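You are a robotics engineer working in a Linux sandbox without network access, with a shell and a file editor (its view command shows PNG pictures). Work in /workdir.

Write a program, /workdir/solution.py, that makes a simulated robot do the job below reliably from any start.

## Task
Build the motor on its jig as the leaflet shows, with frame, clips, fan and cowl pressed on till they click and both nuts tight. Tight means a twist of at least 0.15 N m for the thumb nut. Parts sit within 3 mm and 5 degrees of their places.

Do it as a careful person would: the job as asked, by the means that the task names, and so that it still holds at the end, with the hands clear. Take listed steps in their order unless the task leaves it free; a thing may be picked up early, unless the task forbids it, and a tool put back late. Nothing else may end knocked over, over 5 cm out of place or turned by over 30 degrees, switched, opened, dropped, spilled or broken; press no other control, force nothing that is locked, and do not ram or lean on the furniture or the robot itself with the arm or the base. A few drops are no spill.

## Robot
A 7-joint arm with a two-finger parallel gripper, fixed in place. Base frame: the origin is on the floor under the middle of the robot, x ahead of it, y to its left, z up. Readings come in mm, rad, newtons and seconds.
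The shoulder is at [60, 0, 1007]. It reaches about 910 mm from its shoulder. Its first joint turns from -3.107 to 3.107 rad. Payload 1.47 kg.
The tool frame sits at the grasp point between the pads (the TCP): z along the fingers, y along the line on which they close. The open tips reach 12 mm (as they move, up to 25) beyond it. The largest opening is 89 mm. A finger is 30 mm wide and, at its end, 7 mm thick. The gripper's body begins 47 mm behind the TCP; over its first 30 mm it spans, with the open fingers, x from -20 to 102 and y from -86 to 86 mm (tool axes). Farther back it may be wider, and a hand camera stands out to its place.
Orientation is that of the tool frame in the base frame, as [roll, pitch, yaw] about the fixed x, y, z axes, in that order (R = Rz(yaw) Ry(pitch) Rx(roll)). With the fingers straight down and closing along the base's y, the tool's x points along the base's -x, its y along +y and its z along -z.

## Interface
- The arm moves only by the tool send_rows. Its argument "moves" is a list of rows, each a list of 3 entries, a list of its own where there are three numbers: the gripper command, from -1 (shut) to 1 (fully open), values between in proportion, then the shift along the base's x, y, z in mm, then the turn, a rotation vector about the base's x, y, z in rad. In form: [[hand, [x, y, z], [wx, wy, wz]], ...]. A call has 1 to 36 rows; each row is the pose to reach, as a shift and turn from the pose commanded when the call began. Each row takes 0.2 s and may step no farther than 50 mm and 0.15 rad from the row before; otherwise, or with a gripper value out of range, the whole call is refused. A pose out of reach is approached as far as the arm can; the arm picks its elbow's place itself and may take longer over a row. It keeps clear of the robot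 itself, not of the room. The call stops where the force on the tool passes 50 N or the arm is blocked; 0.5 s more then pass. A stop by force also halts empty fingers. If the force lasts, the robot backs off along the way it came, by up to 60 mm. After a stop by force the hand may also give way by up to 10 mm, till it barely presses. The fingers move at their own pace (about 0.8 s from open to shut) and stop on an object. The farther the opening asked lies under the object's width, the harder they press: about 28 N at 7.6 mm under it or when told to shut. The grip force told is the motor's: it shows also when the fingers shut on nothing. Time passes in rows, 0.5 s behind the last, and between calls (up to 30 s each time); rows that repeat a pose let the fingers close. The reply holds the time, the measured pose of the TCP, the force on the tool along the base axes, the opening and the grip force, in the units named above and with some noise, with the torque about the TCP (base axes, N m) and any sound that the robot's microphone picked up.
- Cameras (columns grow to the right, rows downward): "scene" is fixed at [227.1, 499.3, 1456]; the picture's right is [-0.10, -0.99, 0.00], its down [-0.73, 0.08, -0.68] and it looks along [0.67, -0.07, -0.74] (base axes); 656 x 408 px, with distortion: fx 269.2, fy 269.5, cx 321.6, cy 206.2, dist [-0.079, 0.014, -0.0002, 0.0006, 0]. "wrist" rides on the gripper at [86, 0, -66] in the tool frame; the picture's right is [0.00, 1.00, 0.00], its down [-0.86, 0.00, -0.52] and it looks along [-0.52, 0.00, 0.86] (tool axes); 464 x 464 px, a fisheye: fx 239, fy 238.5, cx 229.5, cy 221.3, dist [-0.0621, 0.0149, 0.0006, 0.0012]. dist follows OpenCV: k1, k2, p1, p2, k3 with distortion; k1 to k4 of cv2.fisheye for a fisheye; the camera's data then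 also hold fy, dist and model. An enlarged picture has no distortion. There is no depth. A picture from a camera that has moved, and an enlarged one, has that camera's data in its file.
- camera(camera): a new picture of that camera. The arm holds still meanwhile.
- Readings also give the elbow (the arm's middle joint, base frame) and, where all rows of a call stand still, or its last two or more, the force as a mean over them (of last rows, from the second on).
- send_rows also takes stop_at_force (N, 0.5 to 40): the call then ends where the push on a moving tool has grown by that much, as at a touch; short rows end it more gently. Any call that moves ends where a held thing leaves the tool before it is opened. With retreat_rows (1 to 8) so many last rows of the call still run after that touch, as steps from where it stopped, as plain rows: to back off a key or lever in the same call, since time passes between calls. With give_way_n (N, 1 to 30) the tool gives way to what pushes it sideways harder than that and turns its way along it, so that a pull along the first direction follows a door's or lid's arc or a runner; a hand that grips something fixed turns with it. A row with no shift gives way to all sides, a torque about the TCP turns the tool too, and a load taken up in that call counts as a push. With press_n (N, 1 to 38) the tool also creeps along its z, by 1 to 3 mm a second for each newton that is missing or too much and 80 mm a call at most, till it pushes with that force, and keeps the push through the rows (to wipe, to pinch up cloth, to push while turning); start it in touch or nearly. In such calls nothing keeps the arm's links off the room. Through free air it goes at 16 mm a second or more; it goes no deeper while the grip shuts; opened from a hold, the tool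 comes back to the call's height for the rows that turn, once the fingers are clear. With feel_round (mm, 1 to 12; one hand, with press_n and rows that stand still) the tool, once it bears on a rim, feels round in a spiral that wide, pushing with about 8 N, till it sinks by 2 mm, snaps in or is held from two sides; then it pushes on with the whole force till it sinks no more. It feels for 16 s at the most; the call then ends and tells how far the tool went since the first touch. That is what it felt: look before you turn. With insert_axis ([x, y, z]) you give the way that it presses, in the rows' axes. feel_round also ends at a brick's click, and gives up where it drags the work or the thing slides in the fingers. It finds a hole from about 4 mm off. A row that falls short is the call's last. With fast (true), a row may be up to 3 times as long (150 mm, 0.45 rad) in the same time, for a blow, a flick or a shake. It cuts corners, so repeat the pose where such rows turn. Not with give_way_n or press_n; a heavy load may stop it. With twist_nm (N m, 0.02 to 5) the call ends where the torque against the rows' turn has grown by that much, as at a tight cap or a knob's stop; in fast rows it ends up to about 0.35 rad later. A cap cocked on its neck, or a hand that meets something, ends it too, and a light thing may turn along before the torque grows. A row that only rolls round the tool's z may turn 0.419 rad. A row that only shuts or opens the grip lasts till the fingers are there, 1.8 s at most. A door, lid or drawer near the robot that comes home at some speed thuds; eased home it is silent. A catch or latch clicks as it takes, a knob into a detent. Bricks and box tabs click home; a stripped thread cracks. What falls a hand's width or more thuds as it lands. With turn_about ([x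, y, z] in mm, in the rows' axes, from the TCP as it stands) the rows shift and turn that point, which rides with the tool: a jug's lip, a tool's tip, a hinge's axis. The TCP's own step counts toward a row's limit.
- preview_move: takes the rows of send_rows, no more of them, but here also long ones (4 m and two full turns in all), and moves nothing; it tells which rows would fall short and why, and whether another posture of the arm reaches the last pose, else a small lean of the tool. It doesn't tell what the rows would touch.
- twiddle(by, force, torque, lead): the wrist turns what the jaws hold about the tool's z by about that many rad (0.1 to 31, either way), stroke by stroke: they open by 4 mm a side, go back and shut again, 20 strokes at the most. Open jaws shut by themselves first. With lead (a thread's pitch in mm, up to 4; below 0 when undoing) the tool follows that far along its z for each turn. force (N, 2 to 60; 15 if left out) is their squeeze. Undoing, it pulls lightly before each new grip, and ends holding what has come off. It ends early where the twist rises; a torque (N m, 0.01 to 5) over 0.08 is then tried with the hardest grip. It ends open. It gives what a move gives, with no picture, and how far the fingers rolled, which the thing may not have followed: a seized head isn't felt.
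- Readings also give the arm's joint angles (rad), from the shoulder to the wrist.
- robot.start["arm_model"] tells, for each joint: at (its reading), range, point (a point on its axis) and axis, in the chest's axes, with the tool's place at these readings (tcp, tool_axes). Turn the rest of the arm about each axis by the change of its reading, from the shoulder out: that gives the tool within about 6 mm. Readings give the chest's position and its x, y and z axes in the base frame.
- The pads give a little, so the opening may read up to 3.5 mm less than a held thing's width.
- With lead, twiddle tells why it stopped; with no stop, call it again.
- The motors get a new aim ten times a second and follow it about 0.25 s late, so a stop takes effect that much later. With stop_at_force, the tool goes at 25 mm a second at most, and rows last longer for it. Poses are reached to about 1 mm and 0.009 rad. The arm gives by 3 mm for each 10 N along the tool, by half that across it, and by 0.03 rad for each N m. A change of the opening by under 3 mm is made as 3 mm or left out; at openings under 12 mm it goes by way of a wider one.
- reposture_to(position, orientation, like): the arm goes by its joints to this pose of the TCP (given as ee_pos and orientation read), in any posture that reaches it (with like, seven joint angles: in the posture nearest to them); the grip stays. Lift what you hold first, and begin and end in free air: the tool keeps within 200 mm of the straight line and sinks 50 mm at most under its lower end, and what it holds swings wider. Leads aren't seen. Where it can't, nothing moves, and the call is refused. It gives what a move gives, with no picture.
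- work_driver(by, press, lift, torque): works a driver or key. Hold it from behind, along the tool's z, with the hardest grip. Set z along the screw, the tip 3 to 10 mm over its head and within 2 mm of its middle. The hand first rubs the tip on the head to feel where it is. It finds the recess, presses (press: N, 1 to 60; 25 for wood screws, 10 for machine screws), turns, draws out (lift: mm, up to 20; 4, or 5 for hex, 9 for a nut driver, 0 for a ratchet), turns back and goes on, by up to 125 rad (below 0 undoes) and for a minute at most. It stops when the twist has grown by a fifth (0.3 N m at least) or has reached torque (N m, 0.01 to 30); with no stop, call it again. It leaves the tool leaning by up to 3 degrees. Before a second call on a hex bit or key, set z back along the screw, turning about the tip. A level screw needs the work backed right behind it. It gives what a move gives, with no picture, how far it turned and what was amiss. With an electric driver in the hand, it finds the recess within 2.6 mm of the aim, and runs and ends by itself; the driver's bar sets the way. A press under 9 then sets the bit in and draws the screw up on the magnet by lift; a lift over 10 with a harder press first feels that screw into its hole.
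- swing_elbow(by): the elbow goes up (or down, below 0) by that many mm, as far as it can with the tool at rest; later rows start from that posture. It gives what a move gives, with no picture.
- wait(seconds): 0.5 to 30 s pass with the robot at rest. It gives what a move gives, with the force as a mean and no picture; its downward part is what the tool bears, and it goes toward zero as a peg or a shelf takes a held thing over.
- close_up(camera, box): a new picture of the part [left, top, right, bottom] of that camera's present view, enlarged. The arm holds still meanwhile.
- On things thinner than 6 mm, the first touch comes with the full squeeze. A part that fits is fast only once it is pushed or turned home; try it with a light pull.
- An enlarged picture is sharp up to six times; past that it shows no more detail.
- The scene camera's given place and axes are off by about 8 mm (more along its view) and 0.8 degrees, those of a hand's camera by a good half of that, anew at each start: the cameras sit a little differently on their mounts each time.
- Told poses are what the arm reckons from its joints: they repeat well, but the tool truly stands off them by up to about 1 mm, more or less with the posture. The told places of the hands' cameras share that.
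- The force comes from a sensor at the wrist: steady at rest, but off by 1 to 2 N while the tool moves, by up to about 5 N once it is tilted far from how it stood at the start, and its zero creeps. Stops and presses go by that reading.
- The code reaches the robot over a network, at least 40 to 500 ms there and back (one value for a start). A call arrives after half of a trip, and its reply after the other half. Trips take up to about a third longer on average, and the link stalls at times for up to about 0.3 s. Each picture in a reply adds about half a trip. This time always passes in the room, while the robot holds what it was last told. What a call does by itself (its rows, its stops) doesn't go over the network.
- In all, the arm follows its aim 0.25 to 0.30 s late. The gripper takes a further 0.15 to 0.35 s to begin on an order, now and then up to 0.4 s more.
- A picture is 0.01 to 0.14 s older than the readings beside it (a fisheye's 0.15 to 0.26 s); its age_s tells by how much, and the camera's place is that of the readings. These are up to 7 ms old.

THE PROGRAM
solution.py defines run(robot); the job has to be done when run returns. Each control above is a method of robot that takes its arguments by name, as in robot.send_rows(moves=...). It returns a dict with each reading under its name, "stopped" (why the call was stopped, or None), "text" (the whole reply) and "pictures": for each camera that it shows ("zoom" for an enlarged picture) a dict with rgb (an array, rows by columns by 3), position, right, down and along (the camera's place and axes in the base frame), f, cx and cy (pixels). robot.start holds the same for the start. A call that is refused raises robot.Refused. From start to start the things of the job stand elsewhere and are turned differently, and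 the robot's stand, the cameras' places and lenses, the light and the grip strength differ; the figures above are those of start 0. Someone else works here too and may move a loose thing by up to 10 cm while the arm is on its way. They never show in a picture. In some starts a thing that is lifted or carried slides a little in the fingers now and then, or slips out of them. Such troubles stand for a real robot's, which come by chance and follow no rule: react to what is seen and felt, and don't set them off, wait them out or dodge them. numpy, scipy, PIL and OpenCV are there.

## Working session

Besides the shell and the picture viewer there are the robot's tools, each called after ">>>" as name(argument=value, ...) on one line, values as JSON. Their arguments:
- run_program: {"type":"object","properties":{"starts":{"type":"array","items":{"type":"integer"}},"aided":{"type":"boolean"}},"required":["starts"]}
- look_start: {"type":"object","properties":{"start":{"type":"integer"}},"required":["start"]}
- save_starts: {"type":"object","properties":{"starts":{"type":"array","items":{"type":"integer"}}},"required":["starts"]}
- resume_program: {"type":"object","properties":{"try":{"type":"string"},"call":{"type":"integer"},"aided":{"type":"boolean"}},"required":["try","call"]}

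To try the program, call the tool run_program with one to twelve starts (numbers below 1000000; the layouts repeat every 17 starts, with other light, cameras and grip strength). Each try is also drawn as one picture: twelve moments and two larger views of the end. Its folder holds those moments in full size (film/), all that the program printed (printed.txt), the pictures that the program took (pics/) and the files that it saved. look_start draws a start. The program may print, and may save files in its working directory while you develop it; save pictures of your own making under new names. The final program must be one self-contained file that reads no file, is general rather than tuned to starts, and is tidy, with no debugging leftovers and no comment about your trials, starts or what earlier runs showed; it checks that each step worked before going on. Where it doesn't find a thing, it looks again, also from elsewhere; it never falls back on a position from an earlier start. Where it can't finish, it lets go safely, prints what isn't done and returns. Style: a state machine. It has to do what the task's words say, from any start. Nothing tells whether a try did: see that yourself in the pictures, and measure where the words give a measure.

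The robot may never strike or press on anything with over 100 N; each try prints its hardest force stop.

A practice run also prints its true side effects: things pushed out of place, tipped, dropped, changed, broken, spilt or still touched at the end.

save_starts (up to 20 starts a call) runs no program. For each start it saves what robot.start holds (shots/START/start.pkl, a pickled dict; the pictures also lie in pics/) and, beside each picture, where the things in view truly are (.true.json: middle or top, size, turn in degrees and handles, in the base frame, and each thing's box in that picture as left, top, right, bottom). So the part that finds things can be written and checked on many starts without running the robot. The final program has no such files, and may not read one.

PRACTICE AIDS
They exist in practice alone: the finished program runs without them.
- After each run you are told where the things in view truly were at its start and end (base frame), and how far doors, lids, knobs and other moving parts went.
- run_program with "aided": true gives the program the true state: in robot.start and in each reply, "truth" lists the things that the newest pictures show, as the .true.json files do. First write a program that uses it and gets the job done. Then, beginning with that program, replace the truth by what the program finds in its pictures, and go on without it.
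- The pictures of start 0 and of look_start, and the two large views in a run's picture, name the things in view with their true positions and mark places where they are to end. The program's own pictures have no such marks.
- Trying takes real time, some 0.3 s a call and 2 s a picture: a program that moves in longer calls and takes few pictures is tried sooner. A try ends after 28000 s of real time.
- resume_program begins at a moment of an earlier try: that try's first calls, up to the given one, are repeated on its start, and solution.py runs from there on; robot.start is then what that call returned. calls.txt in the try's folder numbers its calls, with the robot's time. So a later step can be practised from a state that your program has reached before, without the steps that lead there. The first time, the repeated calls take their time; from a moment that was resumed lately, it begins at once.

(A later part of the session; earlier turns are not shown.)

```bash
cd /workdir; cat src/c_vision.py src/d_hand.py
```

```text
# ----------------------------------------------------------------------------------------- vision

class View:
    """A picture of the hand camera, with the camera's pose corrected by the calibration."""

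    def __init__(self, picture, tool, width):
        self.picture, self.tool, self.width = picture, tool, width
        self.image = cv2.GaussianBlur(picture["rgb"].astype(np.float32), (0, 0), 0.7)
        axes = np.array([picture["right"], picture["down"], picture["along"]]).T
        self.told = pose(picture["position"], lean=turn_of(axes))
        self.camera = self.told

    def correct(self, mount, bias):
        self.camera = shift(*-bias) @ self.told @ mount
        return self

    @property
    def eye(self):
        return self.camera[:3, 3]

    def project(self, points):
        return lens(self.picture, (points - self.eye) @ self.camera[:3, :3])

    def inside(self, pixels, border=3):
        size = np.array(self.image.shape[1::-1])
        return ((pixels > border) & (pixels < size - 1 - border)).all(-1)

    def sample(self, pixels):
        """The colours at a table of pixels."""
        grid = pixels.astype(np.float32)
        return cv2.remap(self.image, grid[..., 0], grid[..., 1], cv2.INTER_CUBIC, borderMode=cv2.BORDER_REPLICATE)

    def visible(self, points, screens):
        """Which points are in the picture and hidden neither by the fingers nor by the things in screens."""
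        free = self.inside(self.project(points))
        for screen in [Thing(fingers(self.width), self.tool), *screens]:
            to_screen = inverse(screen.pose)
            free[free] = ~screen.shape.hides(carry(to_screen, points[free]), carry(to_screen, self.eye))
        return free

    def edges_of(self, thing, screens=()):
        """The thing's edge points, in its own frame, that should show."""
        edges = thing.shape.edges(carry(inverse(thing.pose), self.eye))
        return edges[self.visible(carry(thing.pose, edges[:, :3]), [thing, *screens])]

    def scale(self, point):
        """Pixels per mm at a point."""
        return self.picture["f"] / ((point - self.eye) @ self.camera[:3, 2])

    def trace(self, frame, edges, reach):
        """Looks across each edge point for the picture's edge: its pixel, the direction across, and if one is there."""
        points = carry(frame, edges[:, :3])
        pixels = self.project(points)
        along = self.project(points + 0.1 * edges[:, 3:] @ frame[:3, :3].T) - pixels
        along /= np.maximum(np.linalg.norm(along, axis=1, keepdims=True), 1e-9)
        across = np.c_[along[:, 1], -along[:, 0]]
        steps = np.arange(-reach - 1, reach + 1.01, 0.5)
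        line = pixels[:, None] + steps[:, None] * across[:, None]
        profile = np.mean([self.sample(line + side * along[:, None]) for side in (-2, -1, 0, 1, 2)], axis=0)
        slope = np.linalg.norm(profile[:, 2:] - profile[:, :-2], axis=2)
        before, here, after, steps = slope[:, :-2], slope[:, 1:-1], slope[:, 2:], steps[2:-2]
        merit = ((here >= before) & (here >= after)) * np.sqrt(here) * np.exp(-0.5 * (steps / (0.8 * reach)) ** 2)
        pick = np.arange(len(edges)), merit.argmax(1)
        bend = np.minimum(before[pick] - 2 * here[pick] + after[pick], -1e-6)
        offset = steps[pick[1]] + np.clip(0.25 * (before[pick] - after[pick]) / bend, -0.5, 0.5)
        return pixels + offset[:, None] * across, across, (merit[pick] > 0) & (here[pick] > 2.5)

    def misfit(self, frame, edges, trace):
        """How many pixels each traced edge lies from where the frame puts it."""
        pixels, across, found = trace
        return ((self.project(carry(frame, edges[:, :3])) - pixels) * across).sum(1)[found]

    def colour(self, points, screens=()):
        """The median colour at those of the points that show, or None."""
        points = points[self.visible(points, screens)] if len(points) else points
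        return np.median(self.sample(self.project(points)[None])[0], axis=0) if len(points) > 3 else None


def lens(picture, points):
    """The pixels of points given in the camera's own axes."""
    flat, depth = points[..., :2], points[..., 2:]
    if picture.get("model") == "fisheye":
        radius = np.maximum(np.linalg.norm(flat, axis=-1, keepdims=True), 1e-9)
        angle = np.arctan2(radius, depth)
        flat = flat / radius * angle * np.polyval([*picture["dist"][::-1], 1], angle ** 2)
    else:
        flat = flat / np.maximum(depth, 1e-3)
    return flat * [picture["f"], picture.get("fy", picture["f"])] + [picture["cx"], picture["cy"]]


def edge_directions(image, blur, known):
    """The cosine and sine of twice the direction across the picture's edges, fading to zero where there is none."""
    logs = np.log(cv2.GaussianBlur(image, (0, 0), blur) + 25) * np.float32(max(blur, 1.0) / 32)
    dx, dy = cv2.Scharr(logs, -1, 1, 0), cv2.Scharr(logs, -1, 0, 1)
    xx, yy, xy = (dx * dx).sum(2), (dy * dy).sum(2), (dx * dy).sum(2)
    floor = 0.02 ** 2 + 4 * np.median((xx + yy)[known]) if known.any() else 1.0
    weight = (known / (xx + yy + floor)).astype(np.float32)
    return (xx - yy) * weight, 2 * xy * weight


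def tint_of(colours):
    """The logarithms of red and of blue over green."""
    logs = np.log(np.maximum(colours, 0) + 2)
    return logs[..., ::2] - logs[..., 1:2]


def closeness(tints, tint, spread):
    return np.exp(-(((tints - tint) ** 2).sum(-1) / (1.3 * spread) ** 2) ** 2).astype(np.float32)


@dataclass
class Palette:
    """The tints that the camera gives to the jig's neutral grey and to the bench."""
    grey: np.ndarray
    bench: np.ndarray


class Plan:
    """A picture redrawn on a square of a plane (the frame's x and y), as maps of edge directions and colours."""

    def __init__(self, view, frame, half, cell, palette=None):
        self.view, self.frame, self.cell, self.palette = view, frame, cell, palette
        self.count = int(half / cell)
        grid = np.arange(-self.count, self.count + 1) * cell
        x, y = np.meshgrid(grid, grid)
        pixels = view.project(carry(frame, np.stack([x, y, 0 * x], -1)))
        fineness = view.scale(frame[:3, 3]) * cell
        image = cv2.GaussianBlur(view.image, (0, 0), max(0.5 * fineness, 0.3))
        image = cv2.remap(image, *pixels.astype(np.float32).transpose(2, 0, 1), cv2.INTER_LINEAR,
                          borderMode=cv2.BORDER_REPLICATE)
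        self.known = view.inside(pixels)
        self.directions = edge_directions(image, 0.7, self.known)
        if palette:
            image = cv2.GaussianBlur(image, (0, 0), 0.7)
            self.tints, light = tint_of(image), image.mean(2)
            self.bench = closeness(self.tints, palette.bench, 0.08) * self.known
            around = [cv2.GaussianBlur(layer, (0, 0), 15 / cell) for layer in (light * self.bench, self.bench)]
            self.light = light * (around[1] + 1e-6) / (around[0] + 1e-6 * light + 1e-9)

    def painted(self, paint):
        """Where the plan has that colour, 0 to 1."""
        fit_light = np.clip(np.minimum(self.light - paint.darkest, paint.lightest - self.light) * 5 + 1, 0, 1)
        return closeness(self.tints - self.palette.grey, [paint.red, paint.blue], paint.spread) * fit_light * self.known

    def search(self, shape, level, yaws, count=1, within=np.inf, on_bench=False):
        """The places where the shape matches best, with its foot at that level over the plane.

        Its rims have to show as edges. With a palette, its face must also have its colour, and the ground
        beside it must not (or must be bare bench).
        """
        eye = carry(inverse(self.frame), self.view.eye)
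        grow = eye[2] / (eye[2] - level - shape.face.top)
        rims = shape.rims[abs(shape.rims[:, 2] - shape.face.top) < 2.5]
        size = int((shape.radius + 6) * grow / self.cell) + 2
        x, y = np.meshgrid(*[np.arange(-size, size + 1) * self.cell / grow] * 2)
        if self.palette:
            paint = self.painted(shape.paint)
            ground = self.bench if on_bench else 1 - paint

        def mean_over(layer, kernel):
            return cv2.filter2D(layer.astype(np.float32), -1, kernel.astype(np.float32), borderType=cv2.BORDER_CONSTANT)

        best, best_yaw = np.full(self.known.shape, -1.0), np.zeros(self.known.shape)
        for yaw in yaws:
            turn = pose(yaw=yaw)[:2, :2]
            column, row = (np.round(rims[:, :2] @ turn.T * grow / self.cell).astype(int) + size).T
            double = 2 * (np.arctan2(rims[:, 4], rims[:, 3]) + yaw + PI / 2)
            match = 0
            for direction, weight in zip(self.directions, (np.cos(double), np.sin(double))):
                kernel = np.zeros(x.shape)
                np.add.at(kernel, (row, column), weight / len(rims))
                match = match + mean_over(direction, kernel)
            if self.palette:
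                distance = shape.face.outline(*(np.stack([x, y], -1) @ turn).transpose(2, 0, 1))
                face, beside = distance < -0.5, (distance > 2.5) & (distance < 6)
                colour = mean_over(paint, face / face.sum()) * mean_over(ground, beside / beside.sum())
                match = np.sqrt(np.maximum(match, 0) * np.maximum(colour, 0))
            best_yaw[match > best] = yaw
            best = np.maximum(best, match)
        rows, columns = np.indices(best.shape)
        best[np.hypot(rows - self.count, columns - self.count) * self.cell > within] = -1
        things = []
        for _ in range(count):
            row, column = np.unravel_index(best.argmax(), best.shape)
            spot = eye[:2] + ((np.array([column, row]) - self.count) * self.cell - eye[:2]) / grow
            things.append(Thing(shape, self.frame @ pose((*spot, level), best_yaw[row, column]), best[row, column]))
            best[np.hypot(rows - row, columns - column) * self.cell < max(8.0, 0.4 * shape.radius)] = -1
        return things


def yaws_of(shape, cell, span=None):
    """Turns to try for a shape on a map with such cells: all, or those within span of zero."""
    if not shape.period:
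        return [0.0]
    span = shape.period / 2 if span is None else min(span, shape.period / 2)
    count = int(np.ceil(span * shape.radius / (2.0 * cell)))
    return np.linspace(-span, span, 2 * count + 1)


def pivot_of(thing):
    return thing.pose @ shift(*thing.shape.middle)


def seek(view, thing, spans, screens=(), pivot=None, step=0.8):
    """The thing moved to where its edges match the view best, by at most spans along and about the pivot's axes."""
    pivot = pivot_of(thing) if pivot is None else pivot
    edges = view.edges_of(thing, screens)
    if len(edges) < 8:
        return Thing(thing.shape, thing.pose, 0.0)
    edges = edges[::len(edges) // 150 + 1]
    local = inverse(pivot) @ thing.pose
    points, along = carry(local, edges[:, :3]), edges[:, 3:] @ local[:3, :3].T
    scale = view.scale(pivot[:3, 3])
    step = max(step, 1 / scale)
    cosines, sines = edge_directions(view.image, max(0.7, 0.55 * step * scale), np.ones(view.image.shape[:2], bool))
    levers = [1, 1, 1] + [np.linalg.norm(np.delete(points, axis, 1), axis=1).mean() for axis in range(3)]
    grids = [np.linspace(-span, span, 2 * int(np.ceil(span * lever / step)) + 1) for span, lever in zip(spans, levers)]
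    shifts = np.array(list(product(*grids[:3])))
    best = -1.0, thing.pose
    for lean in product(*grids[3:]):
        turned = pivot @ pose(lean=lean)
        places = carry(turned, points)
        run = view.project(places + 0.1 * along @ turned[:3, :3].T) - view.project(places)
        double = 2 * np.arctan2(run[:, 1], run[:, 0]) + PI
        pixels = view.project(places + (shifts @ pivot[:3, :3].T)[:, None])
        column, row = np.clip(pixels + 0.5, 0, np.array(cosines.shape[::-1]) - 1).astype(int).transpose(2, 0, 1)
        match = (cosines[row, column] * np.cos(double) + sines[row, column] * np.sin(double)).mean(1)
        match *= 1 - 0.1 * np.linalg.norm(np.c_[shifts, np.tile(lean, (len(shifts), 1))] / np.add(spans, 1e-9), axis=1)
        if match.max() > best[0]:
            best = match.max(), pivot @ pose(shifts[match.argmax()], lean=lean) @ local
    return Thing(thing.shape, best[1], float(best[0]))


def fit(views, thing, slack, screens=(), pivot=None, reach=1.2):
    """The thing moved onto its edges in the views. slack is the doubt about its pose along and about the pivot's axes.

    The score is the share of its edges that the pictures show in their places.
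    """
    shape = thing.shape
    pivot = pivot_of(thing) if pivot is None else pivot
    local, slack = inverse(pivot) @ thing.pose, np.array(slack, float)

    def moved(change):
        return pivot @ pose(change[:3] * slack[:3], lean=change[3:] * slack[3:]) @ local

    change = np.zeros(6)
    scale = views[0].scale(pivot[:3, 3])
    widest, blur = max(3.0, reach * scale), max(0.25, 0.08 * scale)
    for pixels in np.geomspace(widest, max(2.0, 0.4 * scale), 4):
        now = Thing(shape, moved(change))
        edges = [view.edges_of(now, screens) for view in views]
        if min(map(len, edges)) < 8:
            return Thing(shape, now.pose, 0.0)
        traces = [view.trace(now.pose, points, pixels) for view, points in zip(views, edges)]

        def errors(guess):
            frame = moved(guess)
            misfits = np.concatenate([v.misfit(frame, e, t) for v, e, t in zip(views, edges, traces)])
            softened = np.sign(misfits) * np.sqrt(np.log1p((misfits / (pixels / 4)) ** 2)) * pixels / 4
            return np.r_[softened / blur * np.sqrt(15 / max(len(misfits), 15)), guess]

        change = least_squares(errors, change, method="lm", max_nfev=70, x_scale=1.0, ftol=1e-4).x
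    result = moved(change)
    support = []
    for view, points in zip(views, edges):
        tolerance = max(0.8, 0.2 * scale)
        near = abs(view.misfit(result, points, view.trace(result, points, max(3.0, 2 * tolerance))))
        support.append((near < tolerance).sum() / len(points))
    return Thing(shape, result, float(np.mean(support)))


def resting(shape, rise=1.0):
    """The doubt about a thing that stands upright at a known height."""
    return 5, 5, rise, 0.003, 0.003, 0.2 if shape.period else 1e-5


def locate(view, thing, doubt, screens=(), turn=6 * DEG, rise=0.3):
    """An upright thing as the view shows it, within doubt of where it is thought to be."""
    near = seek(view, thing, (doubt, doubt, 0, 0, 0, turn if thing.shape.period else 0), screens)
    return fit([view], near, resting(thing.shape, rise), screens)


def candidates(view, centre, half, palette, shapes):
    """Places where the view may show each of the shapes, within half of a point on the bench."""
    plans = {cell: Plan(view, pose(centre), half, cell, palette) for cell in (1.0, 2.0)}
    finds = []
    for shape in shapes:
        cell = 2.0 if shape.radius > 24 and shape.period else 1.0
        level = STORED.get(shape, 0.0)
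        things = plans[cell].search(shape, level, yaws_of(shape, 1.3 * cell), count=4, on_bench=shape not in STORED)
        finds += [(thing, view) for thing in things if thing.score > 0.25]
    return finds


def sort_out(finds, wanted, known):
    """The best of the finds: no more of a shape than wanted lists, and none in the place of another thing."""
    def clashes(thing, view, others):
        return any(other.holds(thing.middle[None], 4.0)[0] or not view.visible(thing.middle[None], [other])[0]
                   or np.linalg.norm((other.middle - thing.middle)[:2]) < 12 for other in others)

    chosen = []
    queue = [(thing.score, False, thing, view) for thing, view in finds]
    while queue:
        queue.sort(key=lambda entry: entry[0])
        merit, fitted, thing, view = queue.pop()
        if merit < 0.35:
            break
        if sum(t.shape is thing.shape for t in chosen) >= wanted.count(thing.shape):
            continue
        if clashes(thing, view, known + chosen):
            continue
        if fitted:
            chosen.append(Thing(thing.shape, thing.pose, merit))
        else:
            thing = locate(view, thing, 1 + 0.08 * thing.shape.height, turn=4 * DEG)
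            queue.append((merit * np.sqrt(thing.score), True, thing, view))
    return chosen


# ----------------------------------------------------------------------------------------- motion

WIDEST = 89.0
SPARE_REACH = 8.0


def bearing_of(position):
    """The direction of a position from the shoulder."""
    return np.arctan2(position[1], position[0] - 60)


def wrist_turn(tool):
    """About how far the wrist is turned from its middle, where the camera faces away from the shoulder."""
    return wrap(yaw_of(tool) - bearing_of(tool[:3, 3]))


def path(start, end, stride, swing):
    """Poses from start to end in a straight line; the wrist turns the way that keeps it off its stops."""
    first = bearing_of(start[:3, 3]) + wrist_turn(start)
    turn = bearing_of(end[:3, 3]) + wrist_turn(end) - first
    level = pose(yaw=-first) @ start
    lean = turn_of(pose(yaw=-first - turn) @ end @ inverse(level))
    line = end[:3, 3] - start[:3, 3]
    count = int(np.ceil(max(np.linalg.norm(line) / stride, (abs(turn) + np.linalg.norm(lean)) / swing, 1e-6)))
    poses = []
    for share in np.arange(1, count + 1) / count:
        step = pose(yaw=first + share * turn, lean=share * lean) @ level
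        step[:3, 3] = start[:3, 3] + share * line
        poses.append(step)
    return poses


class Hand:
    """The tool: where it is told to be (aim), where it is (pose), what it feels, hears and sees."""

    def __init__(self, robot):
        self.robot, self.command, self.sounds = robot, 1.0, []
        self.read(robot.start)
        self.aim = self.pose.copy()
        self.lens = robot.start["pictures"]["wrist"]
        self.on_tool = inverse(self.pose) @ View(self.lens, self.pose, self.width).told
        self.mount, self.bias = np.eye(4), np.zeros(3)
        model = robot.start["arm_model"]
        joints = np.array(model["point"])
        self.shoulder = joints[1] + robot.start["chest position"]
        self.arm_length = np.linalg.norm(joints[3] - joints[1]) + np.linalg.norm(joints[5] - joints[3])
        wrist = (np.array(model["tcp"]) - joints[5]) @ np.array(model["tool_axes"]).T
        self.hand_length, self.wrist_offset = wrist[2], np.linalg.norm(wrist[:2])

    def read(self, reply):
        self.reply = reply
        self.pose = pose(reply["ee_pos"], lean=Rotation.from_euler("xyz", reply["orientation"]).as_rotvec())
        self.force = np.array(reply["wrist_force"])
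        self.width = reply["opening"]
        self.sounds += [line for line in reply["text"].splitlines() if line.startswith("heard")]
        return reply

    @property
    def position(self):
        return self.pose[:3, 3]

    @property
    def clicked(self):
        return any("snap" in sound or "click" in sound for sound in self.sounds)

    def rows(self, poses):
        return [[self.command, (step[:3, 3] - self.aim[:3, 3]).tolist(), turn_of(step @ inverse(self.aim)).tolist()]
                for step in poses]

    def run(self, poses, **limits):
        """Sends poses as rows. True if the arm ran through them all."""
        while poses:
            count = 1
            while count < min(len(poses), 36) and np.linalg.norm(turn_of(poses[count] @ inverse(self.aim))) < 2.8:
                count += 1
            batch, poses = poses[:count], poses[count:]
            reply = self.read(self.robot.send_rows(moves=self.rows(batch), **limits))
            self.aim = batch[-1].copy()
            if reply["stopped"] or "out of reach" in reply["text"]:
                self.aim = self.pose.copy()
                return False
        astray = inverse(self.aim) @ self.pose
        if np.linalg.norm(astray[:3, 3]) > 2.5 or np.linalg.norm(turn_of(astray)) > 0.02:
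            self.aim = self.pose.copy()
        return True

    def move(self, *targets, width=None, stride=45.0, swing=0.14, rest=0, **limits):
        """Goes through the targets in straight lines and rests for some rows. True if it got there."""
        if width is not None:
            self.command = float(np.clip(2 * width / WIDEST - 1, -1, 1))
        poses = [self.aim]
        for target in targets:
            poses += path(poses[-1], target, stride, swing)
        return self.run(poses[1:] + [poses[-1]] * rest, **limits)

    def grip(self, width):
        self.move(width=width, rest=2)

    def settle(self, target, tolerance=0.5):
        """Brings the measured pose onto the target by aiming off."""
        for _ in range(3):
            miss = target @ inverse(self.pose)
            error = target[:3, 3] - self.position
            if np.linalg.norm(error[:2]) < tolerance and np.linalg.norm(turn_of(miss)) < 0.007:
                return
            aim = pose(self.aim[:3, 3] + 0.6 * error, lean=0.6 * turn_of(miss)) @ pose(lean=turn_of(self.aim))
            self.move(shift(z=3) @ aim, aim, rest=3)

    def spare_reach(self, tool):
        """How much the arm is short of full stretch with the tool there."""
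        line = carry(tool, (0, 0, -self.hand_length)) - self.shoulder
        along = line @ tool[:3, 2]
        return self.arm_length - np.hypot(along, np.linalg.norm(line - along * tool[:3, 2]) - self.wrist_offset)

    def drawn_in(self, tool):
        """The pose, drawn towards the robot as far as the arm needs it."""
        while self.spare_reach(tool) < SPARE_REACH:
            tool = shift(*-2 * heading(bearing_of(tool[:3, 3]))) @ tool
        return tool

    def straighten(self, target):
        """Goes to the target with the elbow up and the wrist off its stops."""
        bearing = bearing_of(target[:3, 3])
        self.read(self.robot.reposture_to(
            position=target[:3, 3].tolist(), orientation=Rotation.from_matrix(target[:3, :3]).as_euler("xyz").tolist(),
            like=[bearing, 0.0, 0.0, 1.8, 0.0, 1.3, -wrist_turn(target)]))
        self.aim = self.pose.copy() if self.reply["stopped"] else target.copy()

    def eye_at(self, position, yaw, tilt=0.0):
        """The tool's pose that puts the camera at a position."""
        tool = tool_pose((0, 0, 0), yaw, tilt)
        return shift(*(position - carry(tool, self.on_tool[:3, 3]))) @ tool

    def learn_mount(self, sightings, frame):
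        """Finds the camera's true place on the hand from traced edges of one thing, and returns that thing's pose."""
        views = [view for view, _, _ in sightings]
        terms = np.vstack([np.c_[view.reading[:3, :3], np.eye(3)[:, :2]] for view in views])
        offsets = np.concatenate([view.told[:3, 3] - view.reading[:3, 3] for view in views])
        solved = np.linalg.lstsq(terms, offsets, rcond=None)[0]
        self.on_tool[:3, 3], self.bias = solved[:3], np.r_[solved[3:], 0]
        turn = pose(lean=turn_of(self.on_tool))

        def unpack(x):
            return inverse(turn) @ pose((x[0], x[1], 0), lean=x[2:5] / 200) @ turn, frame @ pose(x[5:8], x[8] / 100)

        def errors(x):
            mount, place = unpack(x)
            return np.concatenate([view.correct(mount, self.bias).misfit(place, edges, trace)
                                   for view, edges, trace in sightings])

        rough = least_squares(errors, np.zeros(9), loss="soft_l1").x
        self.mount, place = unpack(least_squares(errors, rough, loss="cauchy", f_scale=0.5).x)
        return place

    def slide_mount(self, rise):
        """Corrects the camera's place along the hand, given that things are higher by rise than it showed."""
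        turn = pose(lean=turn_of(self.on_tool))
        self.mount = inverse(turn) @ shift(z=-rise) @ turn @ self.mount

    def seen(self, picture):
        view = View(picture, self.pose.copy(), self.width).correct(self.mount, self.bias)
        view.reading = self.pose.copy()
        view.tool[:3, 3] = view.told[:3, 3] - self.bias - self.pose[:3, :3] @ self.on_tool[:3, 3]
        return view

    def look_wide(self):
        return self.seen(self.robot.camera(camera="wrist")["pictures"]["wrist"])

    def look(self, points, margin=0.0):
        """A close-up that takes in the points, with a margin around them."""
        local = carry(inverse(self.pose @ self.on_tool @ self.mount), np.atleast_2d(points))
        pixels = lens(self.lens, local)
        extra = margin * self.lens["f"] / np.linalg.norm(local, axis=1, keepdims=True)
        low, high = (pixels - extra).min(0), (pixels + extra).max(0)
        size = np.array(self.lens["rgb"].shape[1::-1])
        half = np.clip((high - low).max() / 2, size.min() / 12, size.min() / 3)
        middle = np.clip((low + high) / 2, half, size - half)
        corners = [int(round(value)) for value in (*(middle - half), *(middle + half))]
        return self.seen(self.robot.close_up(camera="wrist", box=corners)["pictures"]["zoom"])
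```

```bash
cd /workdir; cat src/e_steps.py
```

```text
# ------------------------------------------------------------------------------------- the leaflet

@dataclass
class Step:
    """A part, its seat in the jig's frame, and how it is handled. Heights on the part count from its foot."""
    shape: Shape
    seat: np.ndarray
    span: float             # its width between the pads
    tips: float             # the height of the finger tips on it
    entry: float            # how far above its seat it begins to go in
    guide: Shape            # the thing to aim by
    side: float = 0.0       # where the camera stands when it goes in: 0 on the studs' line, PI / 2 behind the jig
    grip: tuple = (0, 0)    # the middle of the pads in its own x and y
    swivel: float = 0.0     # how far the fingers may be turned from square to it
    short: float = 0.0      # how far above its seat the fingers have to let go
    pusher: float = 0.0     # the opening at which the finger tips bear on its top
    clicks: bool = False

    @property
    def near(self):
        """How far above its seat it may stop and still be surely in."""
        return self.short + max(4.0 if self.clicks else 2.0, 0.12 * self.entry)

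    def hold(self, turn, tilt):
        """The tool's pose in the part's frame."""
        yaw = self.side - yaw_of(self.seat) + turn
        return tool_pose((*self.grip, self.tips + 3), yaw, tilt) @ shift(z=3 - tip_reach(self.span))


def both(make):
    return [make(pose()), make(pose(yaw=PI))]


STEPS = [
    Step(DRIVE_SHIELD, shift(), 58, 1, 10, JIG, pusher=30),
    Step(BEARING, shift(z=8), 26, 3, 6.5, DRIVE_SHIELD, short=4.3, pusher=10),
    Step(FRAME, shift(z=10), 58, 46, 14, DRIVE_SHIELD, pusher=46, clicks=True),
    *both(lambda turn: Step(MAGNET, turn @ shift(z=14), 13.2, 39, 56, FRAME, grip=(0, 17.8), short=18)),
    Step(ARMATURE, shift(z=-20), 20, 94, 90, FRAME),
    Step(BRUSH_PLATE, shift(z=70), 58, -1, 56, FRAME, swivel=20 * DEG, pusher=36),
    *both(lambda turn: Step(BRUSH, turn @ shift(0, 18, 76), 10, 7, 14, BRUSH_PLATE, PI / 2, (0, 8.5))),
    *both(lambda turn: Step(CLIP, turn @ shift(0, 20.5, 76), 19, 4, 14, BRUSH_PLATE, PI / 2, (0, 3), clicks=True)),
    *both(lambda turn: Step(SLEEVE, turn @ shift(STUD, 0, 76), 15, 3, 44, BRUSH_PLATE, pusher=9)),
    Step(BEARING, shift(z=96), 26, 1, 30, ARMATURE, PI / 2, pusher=14),
    Step(FAN_SHIELD, shift(z=96), 58, 1, 30, BRUSH_PLATE, pusher=30),
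    *both(lambda turn: Step(NUT, turn @ shift(STUD, 0, 108), 23, 2, 12, FAN_SHIELD, short=6)),
    Step(FAN, shift(z=110), 45, 4, 16, ARMATURE, pusher=11, clicks=True),
    Step(COWL, shift(z=108), 57.6, 3, 18, FAN_SHIELD, pusher=44, clicks=True)]
```

```bash
cd /workdir; cat src/f_job.py
```

```text
# ---------------------------------------------------------------------------------- state machine

JIG_HEIGHT = 34.0       # of its boss over the bench
LEAFLET = np.array([[x, 155 + 0.25 * z, z - JIG_HEIGHT] for x in range(-240, 241, 10) for z in range(0, 300, 10)])
BENCH_SPOTS = (330, -90), (300, 70), (100, 70), (110, -90), (-110, -90), (-100, 70), (-300, 70), (-330, -90)
NUT_TORQUE = 0.22       # N m
MOST_SETBACKS = 6       # in one step


class Job:
    """Each state is a method that returns the next state."""

    def __init__(self, robot):
        self.hand = Hand(robot)
        self.jig = self.palette = None
        self.loose, self.built, self.holders = [], [], []
        self.part = self.last_seen = None           # the part in work, and the place to look for it
        self.grasp = self.held = None               # the tool's pose on the part as planned, the part's in the tool
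        self.goal = None                            # the part's seat as measured
        self.presses = self.setbacks = 0
        self.trouble = ""

    @property
    def step(self):
        return STEPS[len(self.built)]

    @property
    def bench(self):
        return self.jig.pose[2, 3] - JIG_HEIGHT

    @property
    def motor(self):
        return [self.jig, *self.built]

    @property
    def top(self):
        """The height of the motor's top so far."""
        return max(thing.pose[2, 3] + thing.shape.height for thing in self.motor)

    def travel(self, target, **how):
        """Goes up, across over everything in the way, and down to the target."""
        hand = self.hand
        top = max(hand.aim[2, 3], target[2, 3], self.bench + 215)
        ways = [hand.drawn_in(shift(z=top - end[2, 3]) @ end) for end in (hand.aim, target)]
        if not hand.move(*ways, target, **how):
            raise Trouble("the arm was held up on its way")

    def obstacles(self, but=None):
        """Points on everything that stands on the bench."""
        clouds = [thing.cloud for thing in self.motor + self.loose + self.holders if thing is not but]
        return np.vstack(clouds + [carry(self.jig.pose, LEAFLET)])

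    def ferry(self, target):
        """Carries the part gently to the target, and no higher than the things on the way call for."""
        hand, shape, points = self.hand, self.step.shape, self.obstacles()
        hull = carry(self.held, shape.hull)

        def lowest(tool):
            tool = shift(z=self.bench + 28 - carry(tool, hull)[:, 2].min()) @ tool
            near = points[np.linalg.norm(points[:, :2] - tool[:2, 3], axis=1) < 200]
            outline = carry(tool, hull)
            beneath = near[cKDTree(outline[:, :2]).query(near[:, :2])[0] < 14]
            tool = shift(z=max(beneath[:, 2].max(initial=0) + 8 - outline[:, 2].min(), 0)) @ tool
            while len(near) and clearance(tool, hand.width, near) < 8:
                tool = shift(z=6) @ tool
            return tool[2, 3]

        poses = [hand.aim] + path(hand.aim, target, 16, 0.12)
        heights = maximum_filter1d([lowest(tool) for tool in poses], 3)
        ways = [hand.drawn_in(shift(z=height - tool[2, 3]) @ tool) for tool, height in zip(poses, heights)]
        if not hand.move(*ways, target, stride=20, rest=4):
            raise Trouble(f"the {shape.name} " + ("met something on the way" if self.holding else "slipped out of the fingers"))

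    # ------------------------------------------------------------------------- getting its bearings

    def find_jig(self):
        """Looks around ahead of the robot for the jig, at any height that a bench may have."""
        hand = self.hand
        high = max(hand.position[2], 1080.0)
        hand.move(shift(z=high - hand.position[2]) @ hand.aim, width=WIDEST)
        for bearing in np.array([25, 0, 50, -25, -50]) * DEG:
            hand.straighten(tool_pose([60, 0, high] + 430 * heading(bearing), bearing))
            hand.move(rest=2)
            view = hand.look_wide()
            guesses = []
            for drop in 250 * 1.05 ** np.arange(17):
                plan = Plan(view, pose(view.eye - [0, 0, drop]), drop, 3.0)
                guesses += plan.search(JIG, 25, yaws_of(JIG, 3.0), count=2)
            guesses.sort(key=lambda guess: -guess.score)
            fits = [fit([view], guess, resting(JIG, 15), reach=4) for guess in guesses[:6]]
            for guess in sorted(fits, key=lambda guess: -guess.score)[:2]:
                if guess.score > 0.5:
                    eye = guess.pose[:3, 3] + [0, 0, 300]
                    hand.move(hand.eye_at(eye, bearing_of(eye)), rest=2)
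                    self.jig = self.jig_in(hand.look(guess.pose[:3, 3], 130), guess, 25)
                    if self.jig.score > 0.6:
                        if self.jig.pose[:3, 1] @ heading(bearing_of(eye)) < 0:
                            self.jig.pose = self.jig.pose @ pose(yaw=PI)
                        return self.calibrate
        raise Trouble("the jig is nowhere to be seen")

    @staticmethod
    def jig_in(view, guess, doubt):
        """The jig as one view shows it, within doubt of the guess."""
        near = seek(view, guess, (doubt, doubt, doubt, 0, 0, 0.15 * doubt * DEG), step=doubt / 10)
        return fit([view], near, (5, 5, 8, 0.01, 0.01, 0.1), reach=3)

    def calibrate(self):
        """Views the jig from all round to learn how the camera sits on the hand and how it renders colours."""
        hand, centre = self.hand, self.jig.pose[:3, 3]
        sightings = []
        for turn, slant, distance in ((110, 25, 240), (40, 40, 230), (-30, 10, 250), (-110, 35, 230), (-60, 42, 200),
                                      (10, 20, 200)):
            yaw = bearing_of(centre) + turn * DEG
            eye = centre + distance * (np.sin(slant * DEG) * heading(yaw) + [0, 0, np.cos(slant * DEG)])
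            self.travel(hand.eye_at(eye, yaw), rest=4)
            view = hand.look(carry(self.jig.pose, JIG.rims[:, :3]), 8)
            jig = self.jig_in(view, self.jig, 14)
            if jig.score > 0.5:
                edges = view.edges_of(jig)
                sightings.append((view, edges, view.trace(jig.pose, edges, 2.5)))
        if len(sightings) < 4:
            raise Trouble("the jig does not show clearly enough to calibrate the camera")
        self.jig.pose = hand.learn_mount(sightings, upright(self.jig.pose))

        def tint(spots):
            colours = [view.colour(carry(self.jig.pose, spots), [self.jig]) for view, _, _ in sightings]
            return np.median([tint_of(colour) for colour in colours if colour is not None], axis=0)

        self.palette = Palette(tint(JIG.spots(-25, -5)), tint(JIG.spots(8, 20) - [0, 0, 9]))
        return self.touch_jig

    def touch_jig(self):
        """Feels for the jig's height, which tells how far along the hand the camera sits."""
        hand, boss = self.hand, self.jig.pose[:3, 3]
        self.travel(tool_pose(boss + [0, 0, 45], yaw_of(self.jig.pose)), width=30)
        if hand.move(shift(z=-35) @ hand.aim, stride=3, stop_at_force=3):
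            raise Trouble("the jig is not at the height where it was seen")
        rise = hand.position[2] - tip_reach(hand.width) - boss[2]
        hand.slide_mount(rise)
        self.jig.pose = shift(z=rise) @ self.jig.pose
        return self.survey

    # ----------------------------------------------------------------------------- finding the parts

    def overlook(self, spot, distance):
        """A view down on the bench round a spot."""
        hand, bearing = self.hand, bearing_of(spot)
        eye, tilt = spot + [0, 0, distance] + 60 * heading(bearing), 0.0
        while hand.spare_reach(hand.eye_at(eye, bearing, tilt)) < 2 * SPARE_REACH:
            eye, tilt = eye - 15 * heading(bearing), tilt + 3 * DEG
        self.travel(hand.eye_at(eye, bearing, tilt), width=WIDEST, rest=2)
        return hand.look(spot, 150)

    def scan(self, spots):
        """Looks round the spots for the parts whose places are not known. Each further try looks from elsewhere."""
        missing = [step.shape for step in STEPS[len(self.built):]]
        for thing in self.loose:
            missing.remove(thing.shape)
        aside = 30 * min(self.setbacks, 1) * heading(2.4 * self.setbacks)
        finds = []
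        for spot in spots:
            spot = np.r_[spot[:2], self.bench] + aside
            finds += candidates(self.overlook(spot, 370), spot, 200, self.palette, dict.fromkeys(missing))
        found = sort_out(finds, missing, self.motor + self.loose)
        self.loose += found
        self.holders += [Thing(STAND if thing.shape is ARMATURE else PEG, pose((*thing.pose[:2, 3], self.bench)))
                         for thing in found if thing.shape in STORED]
        return found

    def survey(self):
        """Searches the whole bench, on both sides of the jig."""
        self.scan(carry(self.jig.pose, [(x, y, 0) for x, y in BENCH_SPOTS]))
        return self.choose

    def search(self):
        """Looks for the part near where it last was."""
        if self.part in self.loose:
            self.loose.remove(self.part)
        found = self.scan([self.last_seen])
        return self.choose if any(thing.shape is self.step.shape for thing in found) else self.survey

    # --------------------------------------------------------------------------------- taking a part

    def plan_grasp(self, part):
        """The cost, the part's turn and the hold of the best way to take a part."""
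        step, hand, points = self.step, self.hand, self.obstacles(part)
        points = points[(points[:, 2] > part.pose[2, 3]) & ~part.holds(points, 3.0)]
        points = points[np.linalg.norm((points - part.middle)[:, :2], axis=1) < 220]
        twins = np.arange(0, 2 * PI, part.shape.period or 15 * DEG)
        turns = {0.0, step.swivel, -step.swivel} | ({PI} if part.shape.period == 2 * PI else set())
        options = []
        for twin, turn in product(twins, turns):
            for tilt in np.arange(0, 37, 2) * DEG:
                hold = step.hold(turn, tilt)
                taking, placing = upright(part.pose) @ pose(yaw=twin) @ hold, self.jig.pose @ step.seat @ hold
                if hand.spare_reach(taking) > SPARE_REACH:
                    twist = max(abs(wrist_turn(taking)), abs(wrist_turn(placing)))
                    room = clearance(taking, step.span + 14, points) if len(points) else np.inf
                    cost = 4 * max(10 - room, 0) + tilt / DEG + 3 * twist + 100 * max(twist - 140 * DEG, 0)
                    options.append((cost, twin, hold))
                    break
        return min(options, key=lambda option: option[0], default=(np.inf, 0.0, None))

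    def choose(self):
        """Picks the handiest of the loose parts that the step calls for."""
        plans = [(*self.plan_grasp(thing), thing) for thing in self.loose if thing.shape is self.step.shape]
        _, twin, self.grasp, self.part = min(plans, key=lambda plan: plan[0], default=(0, 0, None, None))
        if self.grasp is None:
            raise Trouble(f"no {self.step.shape.name} is to be seen within reach")
        self.part.pose = upright(self.part.pose) @ pose(yaw=twin)
        self.last_seen = self.part.middle
        return self.approach

    def approach(self):
        """Hovers over the part and measures it from there."""
        hand, step, part = self.hand, self.step, self.part
        hover = self.grasp @ shift(z=-(part.shape.height - step.tips + 14))
        self.travel(part.pose @ hover, width=step.span + 14, rest=4)
        for _ in range(2):
            seen = locate(hand.look(part.bounds, 8), part, 6)
            if seen.score < 0.5:
                raise Trouble(f"the {part.shape.name} is not where it was")
            moved, part.pose = gap(seen.pose, part.pose), upright(seen.pose)
            hand.settle(part.pose @ hover, 0.8)
            if moved < 3:
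                break
        return self.pick

    def pick(self):
        """Goes down on the part, grips it and lifts it."""
        hand, step, part = self.hand, self.step, self.part
        target = part.pose @ self.grasp
        hand.move(shift(*(target[:3, 3] - hand.position)) @ hand.aim, stride=5, rest=2, stop_at_force=6)
        if np.linalg.norm(hand.position - target[:3, 3]) > 2.5:
            raise Trouble(f"the fingers met something on their way to the {part.shape.name}")
        hand.grip(0)
        if not -4.5 < hand.width - step.span < 2:
            raise Trouble(f"the fingers did not close on the {part.shape.name}")
        local = inverse(hand.pose) @ part.pose
        self.held = shift(y=-carry(local, (*step.grip, step.tips + 3))[1]) @ local
        self.loose.remove(part)
        if not hand.move(shift(z=45 if part.shape is ARMATURE else 15) @ hand.aim, stride=8):
            raise Trouble(f"the {part.shape.name} did not come up with the fingers")
        return self.bring

    # -------------------------------------------------------------------------------- fitting a part

    @property
    def held_thing(self):
        return Thing(self.step.shape, self.hand.pose @ self.held)

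    @property
    def above_seat(self):
        return self.held_thing.pose[2, 3] - self.goal[2, 3]

    def measure_held(self):
        """Measures how the part sits in the fingers."""
        view = self.hand.look(self.held_thing.bounds, 7)
        pivot = view.tool @ shift(z=tip_reach(self.step.span) - 5)
        thing = Thing(self.step.shape, view.tool @ self.held)
        slack = np.array([0.7, 0.4, 0.4, 0.007, 0.015, 0.02 if thing.shape.period else 1e-5])
        seen = fit([view], thing, slack, pivot=pivot)
        if seen.score < 0.85:
            slid = fit([view], seek(view, thing, (4, 0.8, 4, 0, 6 * DEG, 0), pivot=pivot), 2 * slack, pivot=pivot)
            seen = slid if slid.score > seen.score + 0.12 else seen
        if seen.score < 0.3:
            raise Trouble(f"the {thing.shape.name} does not show in the fingers")
        self.held = inverse(view.tool) @ seen.pose

    def base_of(self, guide):
        """The jig's frame as a thing that sits on it tells."""
        if guide is self.jig:
            return guide.pose
        base = guide.pose @ inverse(STEPS[self.built.index(guide)].seat)
        return base if guide.shape.period else pose(base[:3, 3], yaw_of(self.jig.pose))

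    def bring(self):
        """Carries the part to the jig, to where the camera sees both the part and its seat, and measures them."""
        hand, step = self.hand, self.step
        guide = next(thing for thing in self.motor if thing.shape is step.guide)
        seat = self.base_of(guide) @ step.seat
        rise = max(step.entry + 14, self.top + 8 - seat[2, 3])
        aside = -45 * heading(yaw_of(seat @ inverse(self.held)))
        self.ferry(shift(*aside[:2], rise) @ seat @ inverse(self.held))
        self.measure_held()
        view = hand.look(guide.bounds, 4)
        screens = [thing for thing in self.motor if thing is not guide] + [self.held_thing]
        seen = locate(view, guide, 1.5, screens, turn=1.5 * DEG)
        if seen.score > 0.4:
            guide.pose = pose((view.reading - view.tool + seen.pose)[:3, 3], yaw_of(seen.pose))
        self.goal = self.base_of(guide) @ step.seat
        return self.insert

    def insert(self):
        """Lowers the part into its seat, feeling round for it if need be."""
        hand, step = self.hand, self.step
        start = shift(z=step.entry + 4) @ self.goal @ inverse(self.held)
        if not hand.move(shift(z=hand.aim[2, 3] - start[2, 3]) @ start, start, stride=25, rest=3):
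            raise Trouble(f"the {step.shape.name} did not get over its seat")
        hand.settle(start)
        hand.sounds.clear()
        self.presses = 0
        hand.move(shift(z=step.short - 1.5 - self.above_seat) @ hand.aim, stride=4, rest=1, stop_at_force=5)
        if self.holding and self.above_seat > step.near:
            hand.move(rest=2, press_n=10, feel_round=3, insert_axis=[0, 0, -1])
        if self.holding and step.clicks and not hand.clicked:
            hand.move(shift(z=-8 - self.above_seat) @ hand.aim, stride=1, rest=2, stop_at_force=15)
        if self.holding and self.above_seat > step.near:
            raise Trouble(f"the {step.shape.name} does not go in")
        return self.release

    def release(self):
        """Lets go and draws the fingers up."""
        hand, step = self.hand, self.step
        self.held = None
        hand.grip(step.span + 8)
        hand.move(shift(z=max(step.entry - step.short, step.shape.height - step.tips) + 12) @ hand.aim, stride=10)
        return self.press if step.clicks and not hand.clicked else self.check

    def press(self):
        """Pushes the part home with the finger tips."""
        hand, step = self.hand, self.step
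        self.presses += 1
        top = step.shape.height if step.shape is ARMATURE else step.shape.face.top
        x, y, z = carry(self.goal, (*step.grip, top))
        touch = tool_pose((x, y, z + tip_reach(step.pusher)), yaw_of(self.jig.pose) + step.side)
        clear = shift(z=max(step.entry, self.top - z, step.shape.height - top) + 10) @ touch
        hand.move(shift(z=max(hand.aim[2, 3] - clear[2, 3], 0)) @ clear, clear, width=step.pusher, rest=3)
        hand.move(shift(z=-2) @ touch, stride=4, stop_at_force=4)
        for force in (24, 36) if step.clicks else (10,):
            if not hand.clicked:
                hand.move(rest=10, press_n=force)
        hand.move(shift(z=clear[2, 3] - hand.aim[2, 3]) @ hand.aim, stride=10)
        return self.check

    def inspect(self, thing):
        """A thing on the jig as two close-ups show it, one aslant and one from straight above."""
        hand, yaw = self.hand, yaw_of(self.jig.pose) + PI / 2 * (self.setbacks % 2)
        top = max(self.top, thing.pose[2, 3] + thing.shape.height)
        views = []
        for aside in (80, 0):
            eye = np.r_[thing.middle[:2], max(top + 105, thing.middle[2] + 130)] + aside * heading(yaw)
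            tool = hand.eye_at(eye, yaw)
            hand.move(shift(z=max(tool[2, 3] - hand.aim[2, 3], 0)) @ hand.aim)
            hand.move(tool, width=WIDEST, rest=4)
            views.append(hand.look(thing.bounds, 8))
        turns = thing.shape.period > 0
        near = seek(views[1], thing, (2.4, 2.4, 0, 0, 0, 3 * DEG * turns), self.motor)
        near = seek(views[0], near, (0, 0, 8, 0, 0, 0), self.motor)
        return fit(views, near, (2, 2, 3, 0.02, 0.02, 0.05 * turns + 1e-5), self.motor)

    def check(self):
        """Sees whether the part sits where it belongs."""
        step, name = self.step, self.step.shape.name
        self.part = seen = self.inspect(Thing(step.shape, self.goal))
        self.last_seen = seen.middle
        if seen.score < 0.35:
            raise Trouble(f"the {name} does not show in its seat")
        proud = seen.pose[2, 3] - self.goal[2, 3]
        if step.shape is NUT:
            return self.fasten
        if proud > 2.5 or step.clicks and not self.hand.clicked:
            if self.presses < 2:
                return self.press
            raise Trouble(f"the {name} does not go home")
        return self.count_in

    def fasten(self):
        """Grips the nut upright and runs it down its stud, stroke by stroke, until it is tight."""
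        hand, step, nut = self.hand, self.step, self.part
        for _ in range(8):
            grip = tool_pose(nut.pose[:3, 3] + [0, 0, 6.5 + tip_reach(step.span)], yaw_of(self.jig.pose))
            hand.move(shift(z=max(hand.aim[2, 3] - grip[2, 3], 0)) @ grip, width=step.span + 12, rest=2)
            hand.move(grip, stride=15, rest=2)
            hand.settle(grip)
            reply = hand.read(hand.robot.twiddle(by=16, force=20, torque=NUT_TORQUE, lead=0.9))
            hand.aim = hand.pose.copy()
            hand.grip(step.span + 12)
            view = hand.look(nut.bounds, 8)
            seen = fit([view], seek(view, nut, (0.8, 0.8, 4, 0, 0, 0), step=0.4), (0.3, 0.3, 3, 0.01, 0.01, 1e-5))
            if seen.score < 0.5:
                raise Trouble("the nut does not show on its stud")
            nut.pose = upright(seen.pose)
            if "torque asked" in reply["text"] and nut.pose[2, 3] < self.goal[2, 3] + 1.8:
                hand.move(shift(z=30) @ hand.aim, stride=10)
                return self.count_in
        raise Trouble("the nut does not get tight")

    def count_in(self):
        """Notes the part as fitted and goes on to the next step."""
        self.built.append(Thing(self.part.shape, pose((*self.part.pose[:2, 3], self.goal[2, 3]), yaw_of(self.part.pose))))
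        self.part, self.setbacks = None, 0
        return self.choose if len(self.built) < len(STEPS) else self.withdraw

    # ---------------------------------------------------------------------------- setbacks and ending

    @property
    def holding(self):
        return self.held is not None and self.hand.width > self.step.span - 6

    def advance(self, state):
        """Runs one state and returns the next."""
        try:
            return state()
        except (Trouble, self.hand.robot.Refused) as trouble:
            self.setbacks += 1
            self.trouble = str(trouble)
            if state in (self.put_back, self.withdraw):
                return self.withdraw if state == self.put_back else None
            if self.setbacks > MOST_SETBACKS:
                return self.put_back if self.holding else self.withdraw
            return self.recover if self.built or self.loose else self.find_jig

    def recover(self):
        """Tries again with the part if the fingers still have it, or else goes looking for it."""
        hand = self.hand
        hand.aim = hand.pose.copy()
        if self.holding:
            return self.bring
        if self.held is not None:
            self.last_seen, self.held = hand.position.copy(), None
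        hand.grip(max(hand.width + 6, self.step.span + 8))
        return self.search if self.part else self.survey

    def put_back(self):
        """Sets the part down where it was taken from."""
        hand, place = self.hand, self.part.pose @ inverse(self.held)
        self.ferry(shift(z=50) @ place)
        hand.move(place, stride=4, rest=1, stop_at_force=5)
        return self.withdraw

    def withdraw(self):
        """Opens the fingers, lifts the hand clear and says what is left undone."""
        hand = self.hand
        undone = [step.shape.name for step in STEPS[len(self.built):]]
        print(f"Not done: {', '.join(undone)} ({self.trouble})." if undone else "The motor is built.")
        hand.grip(hand.width + 8)
        hand.move(shift(z=120) @ hand.aim if self.jig is None else
                  hand.drawn_in(shift(z=max(self.bench + 320 - hand.aim[2, 3], 0)) @ hand.aim), stride=25, rest=2)


def run(robot):
    job = Job(robot)
    state = job.find_jig
    while state:
        state = job.advance(state)
```

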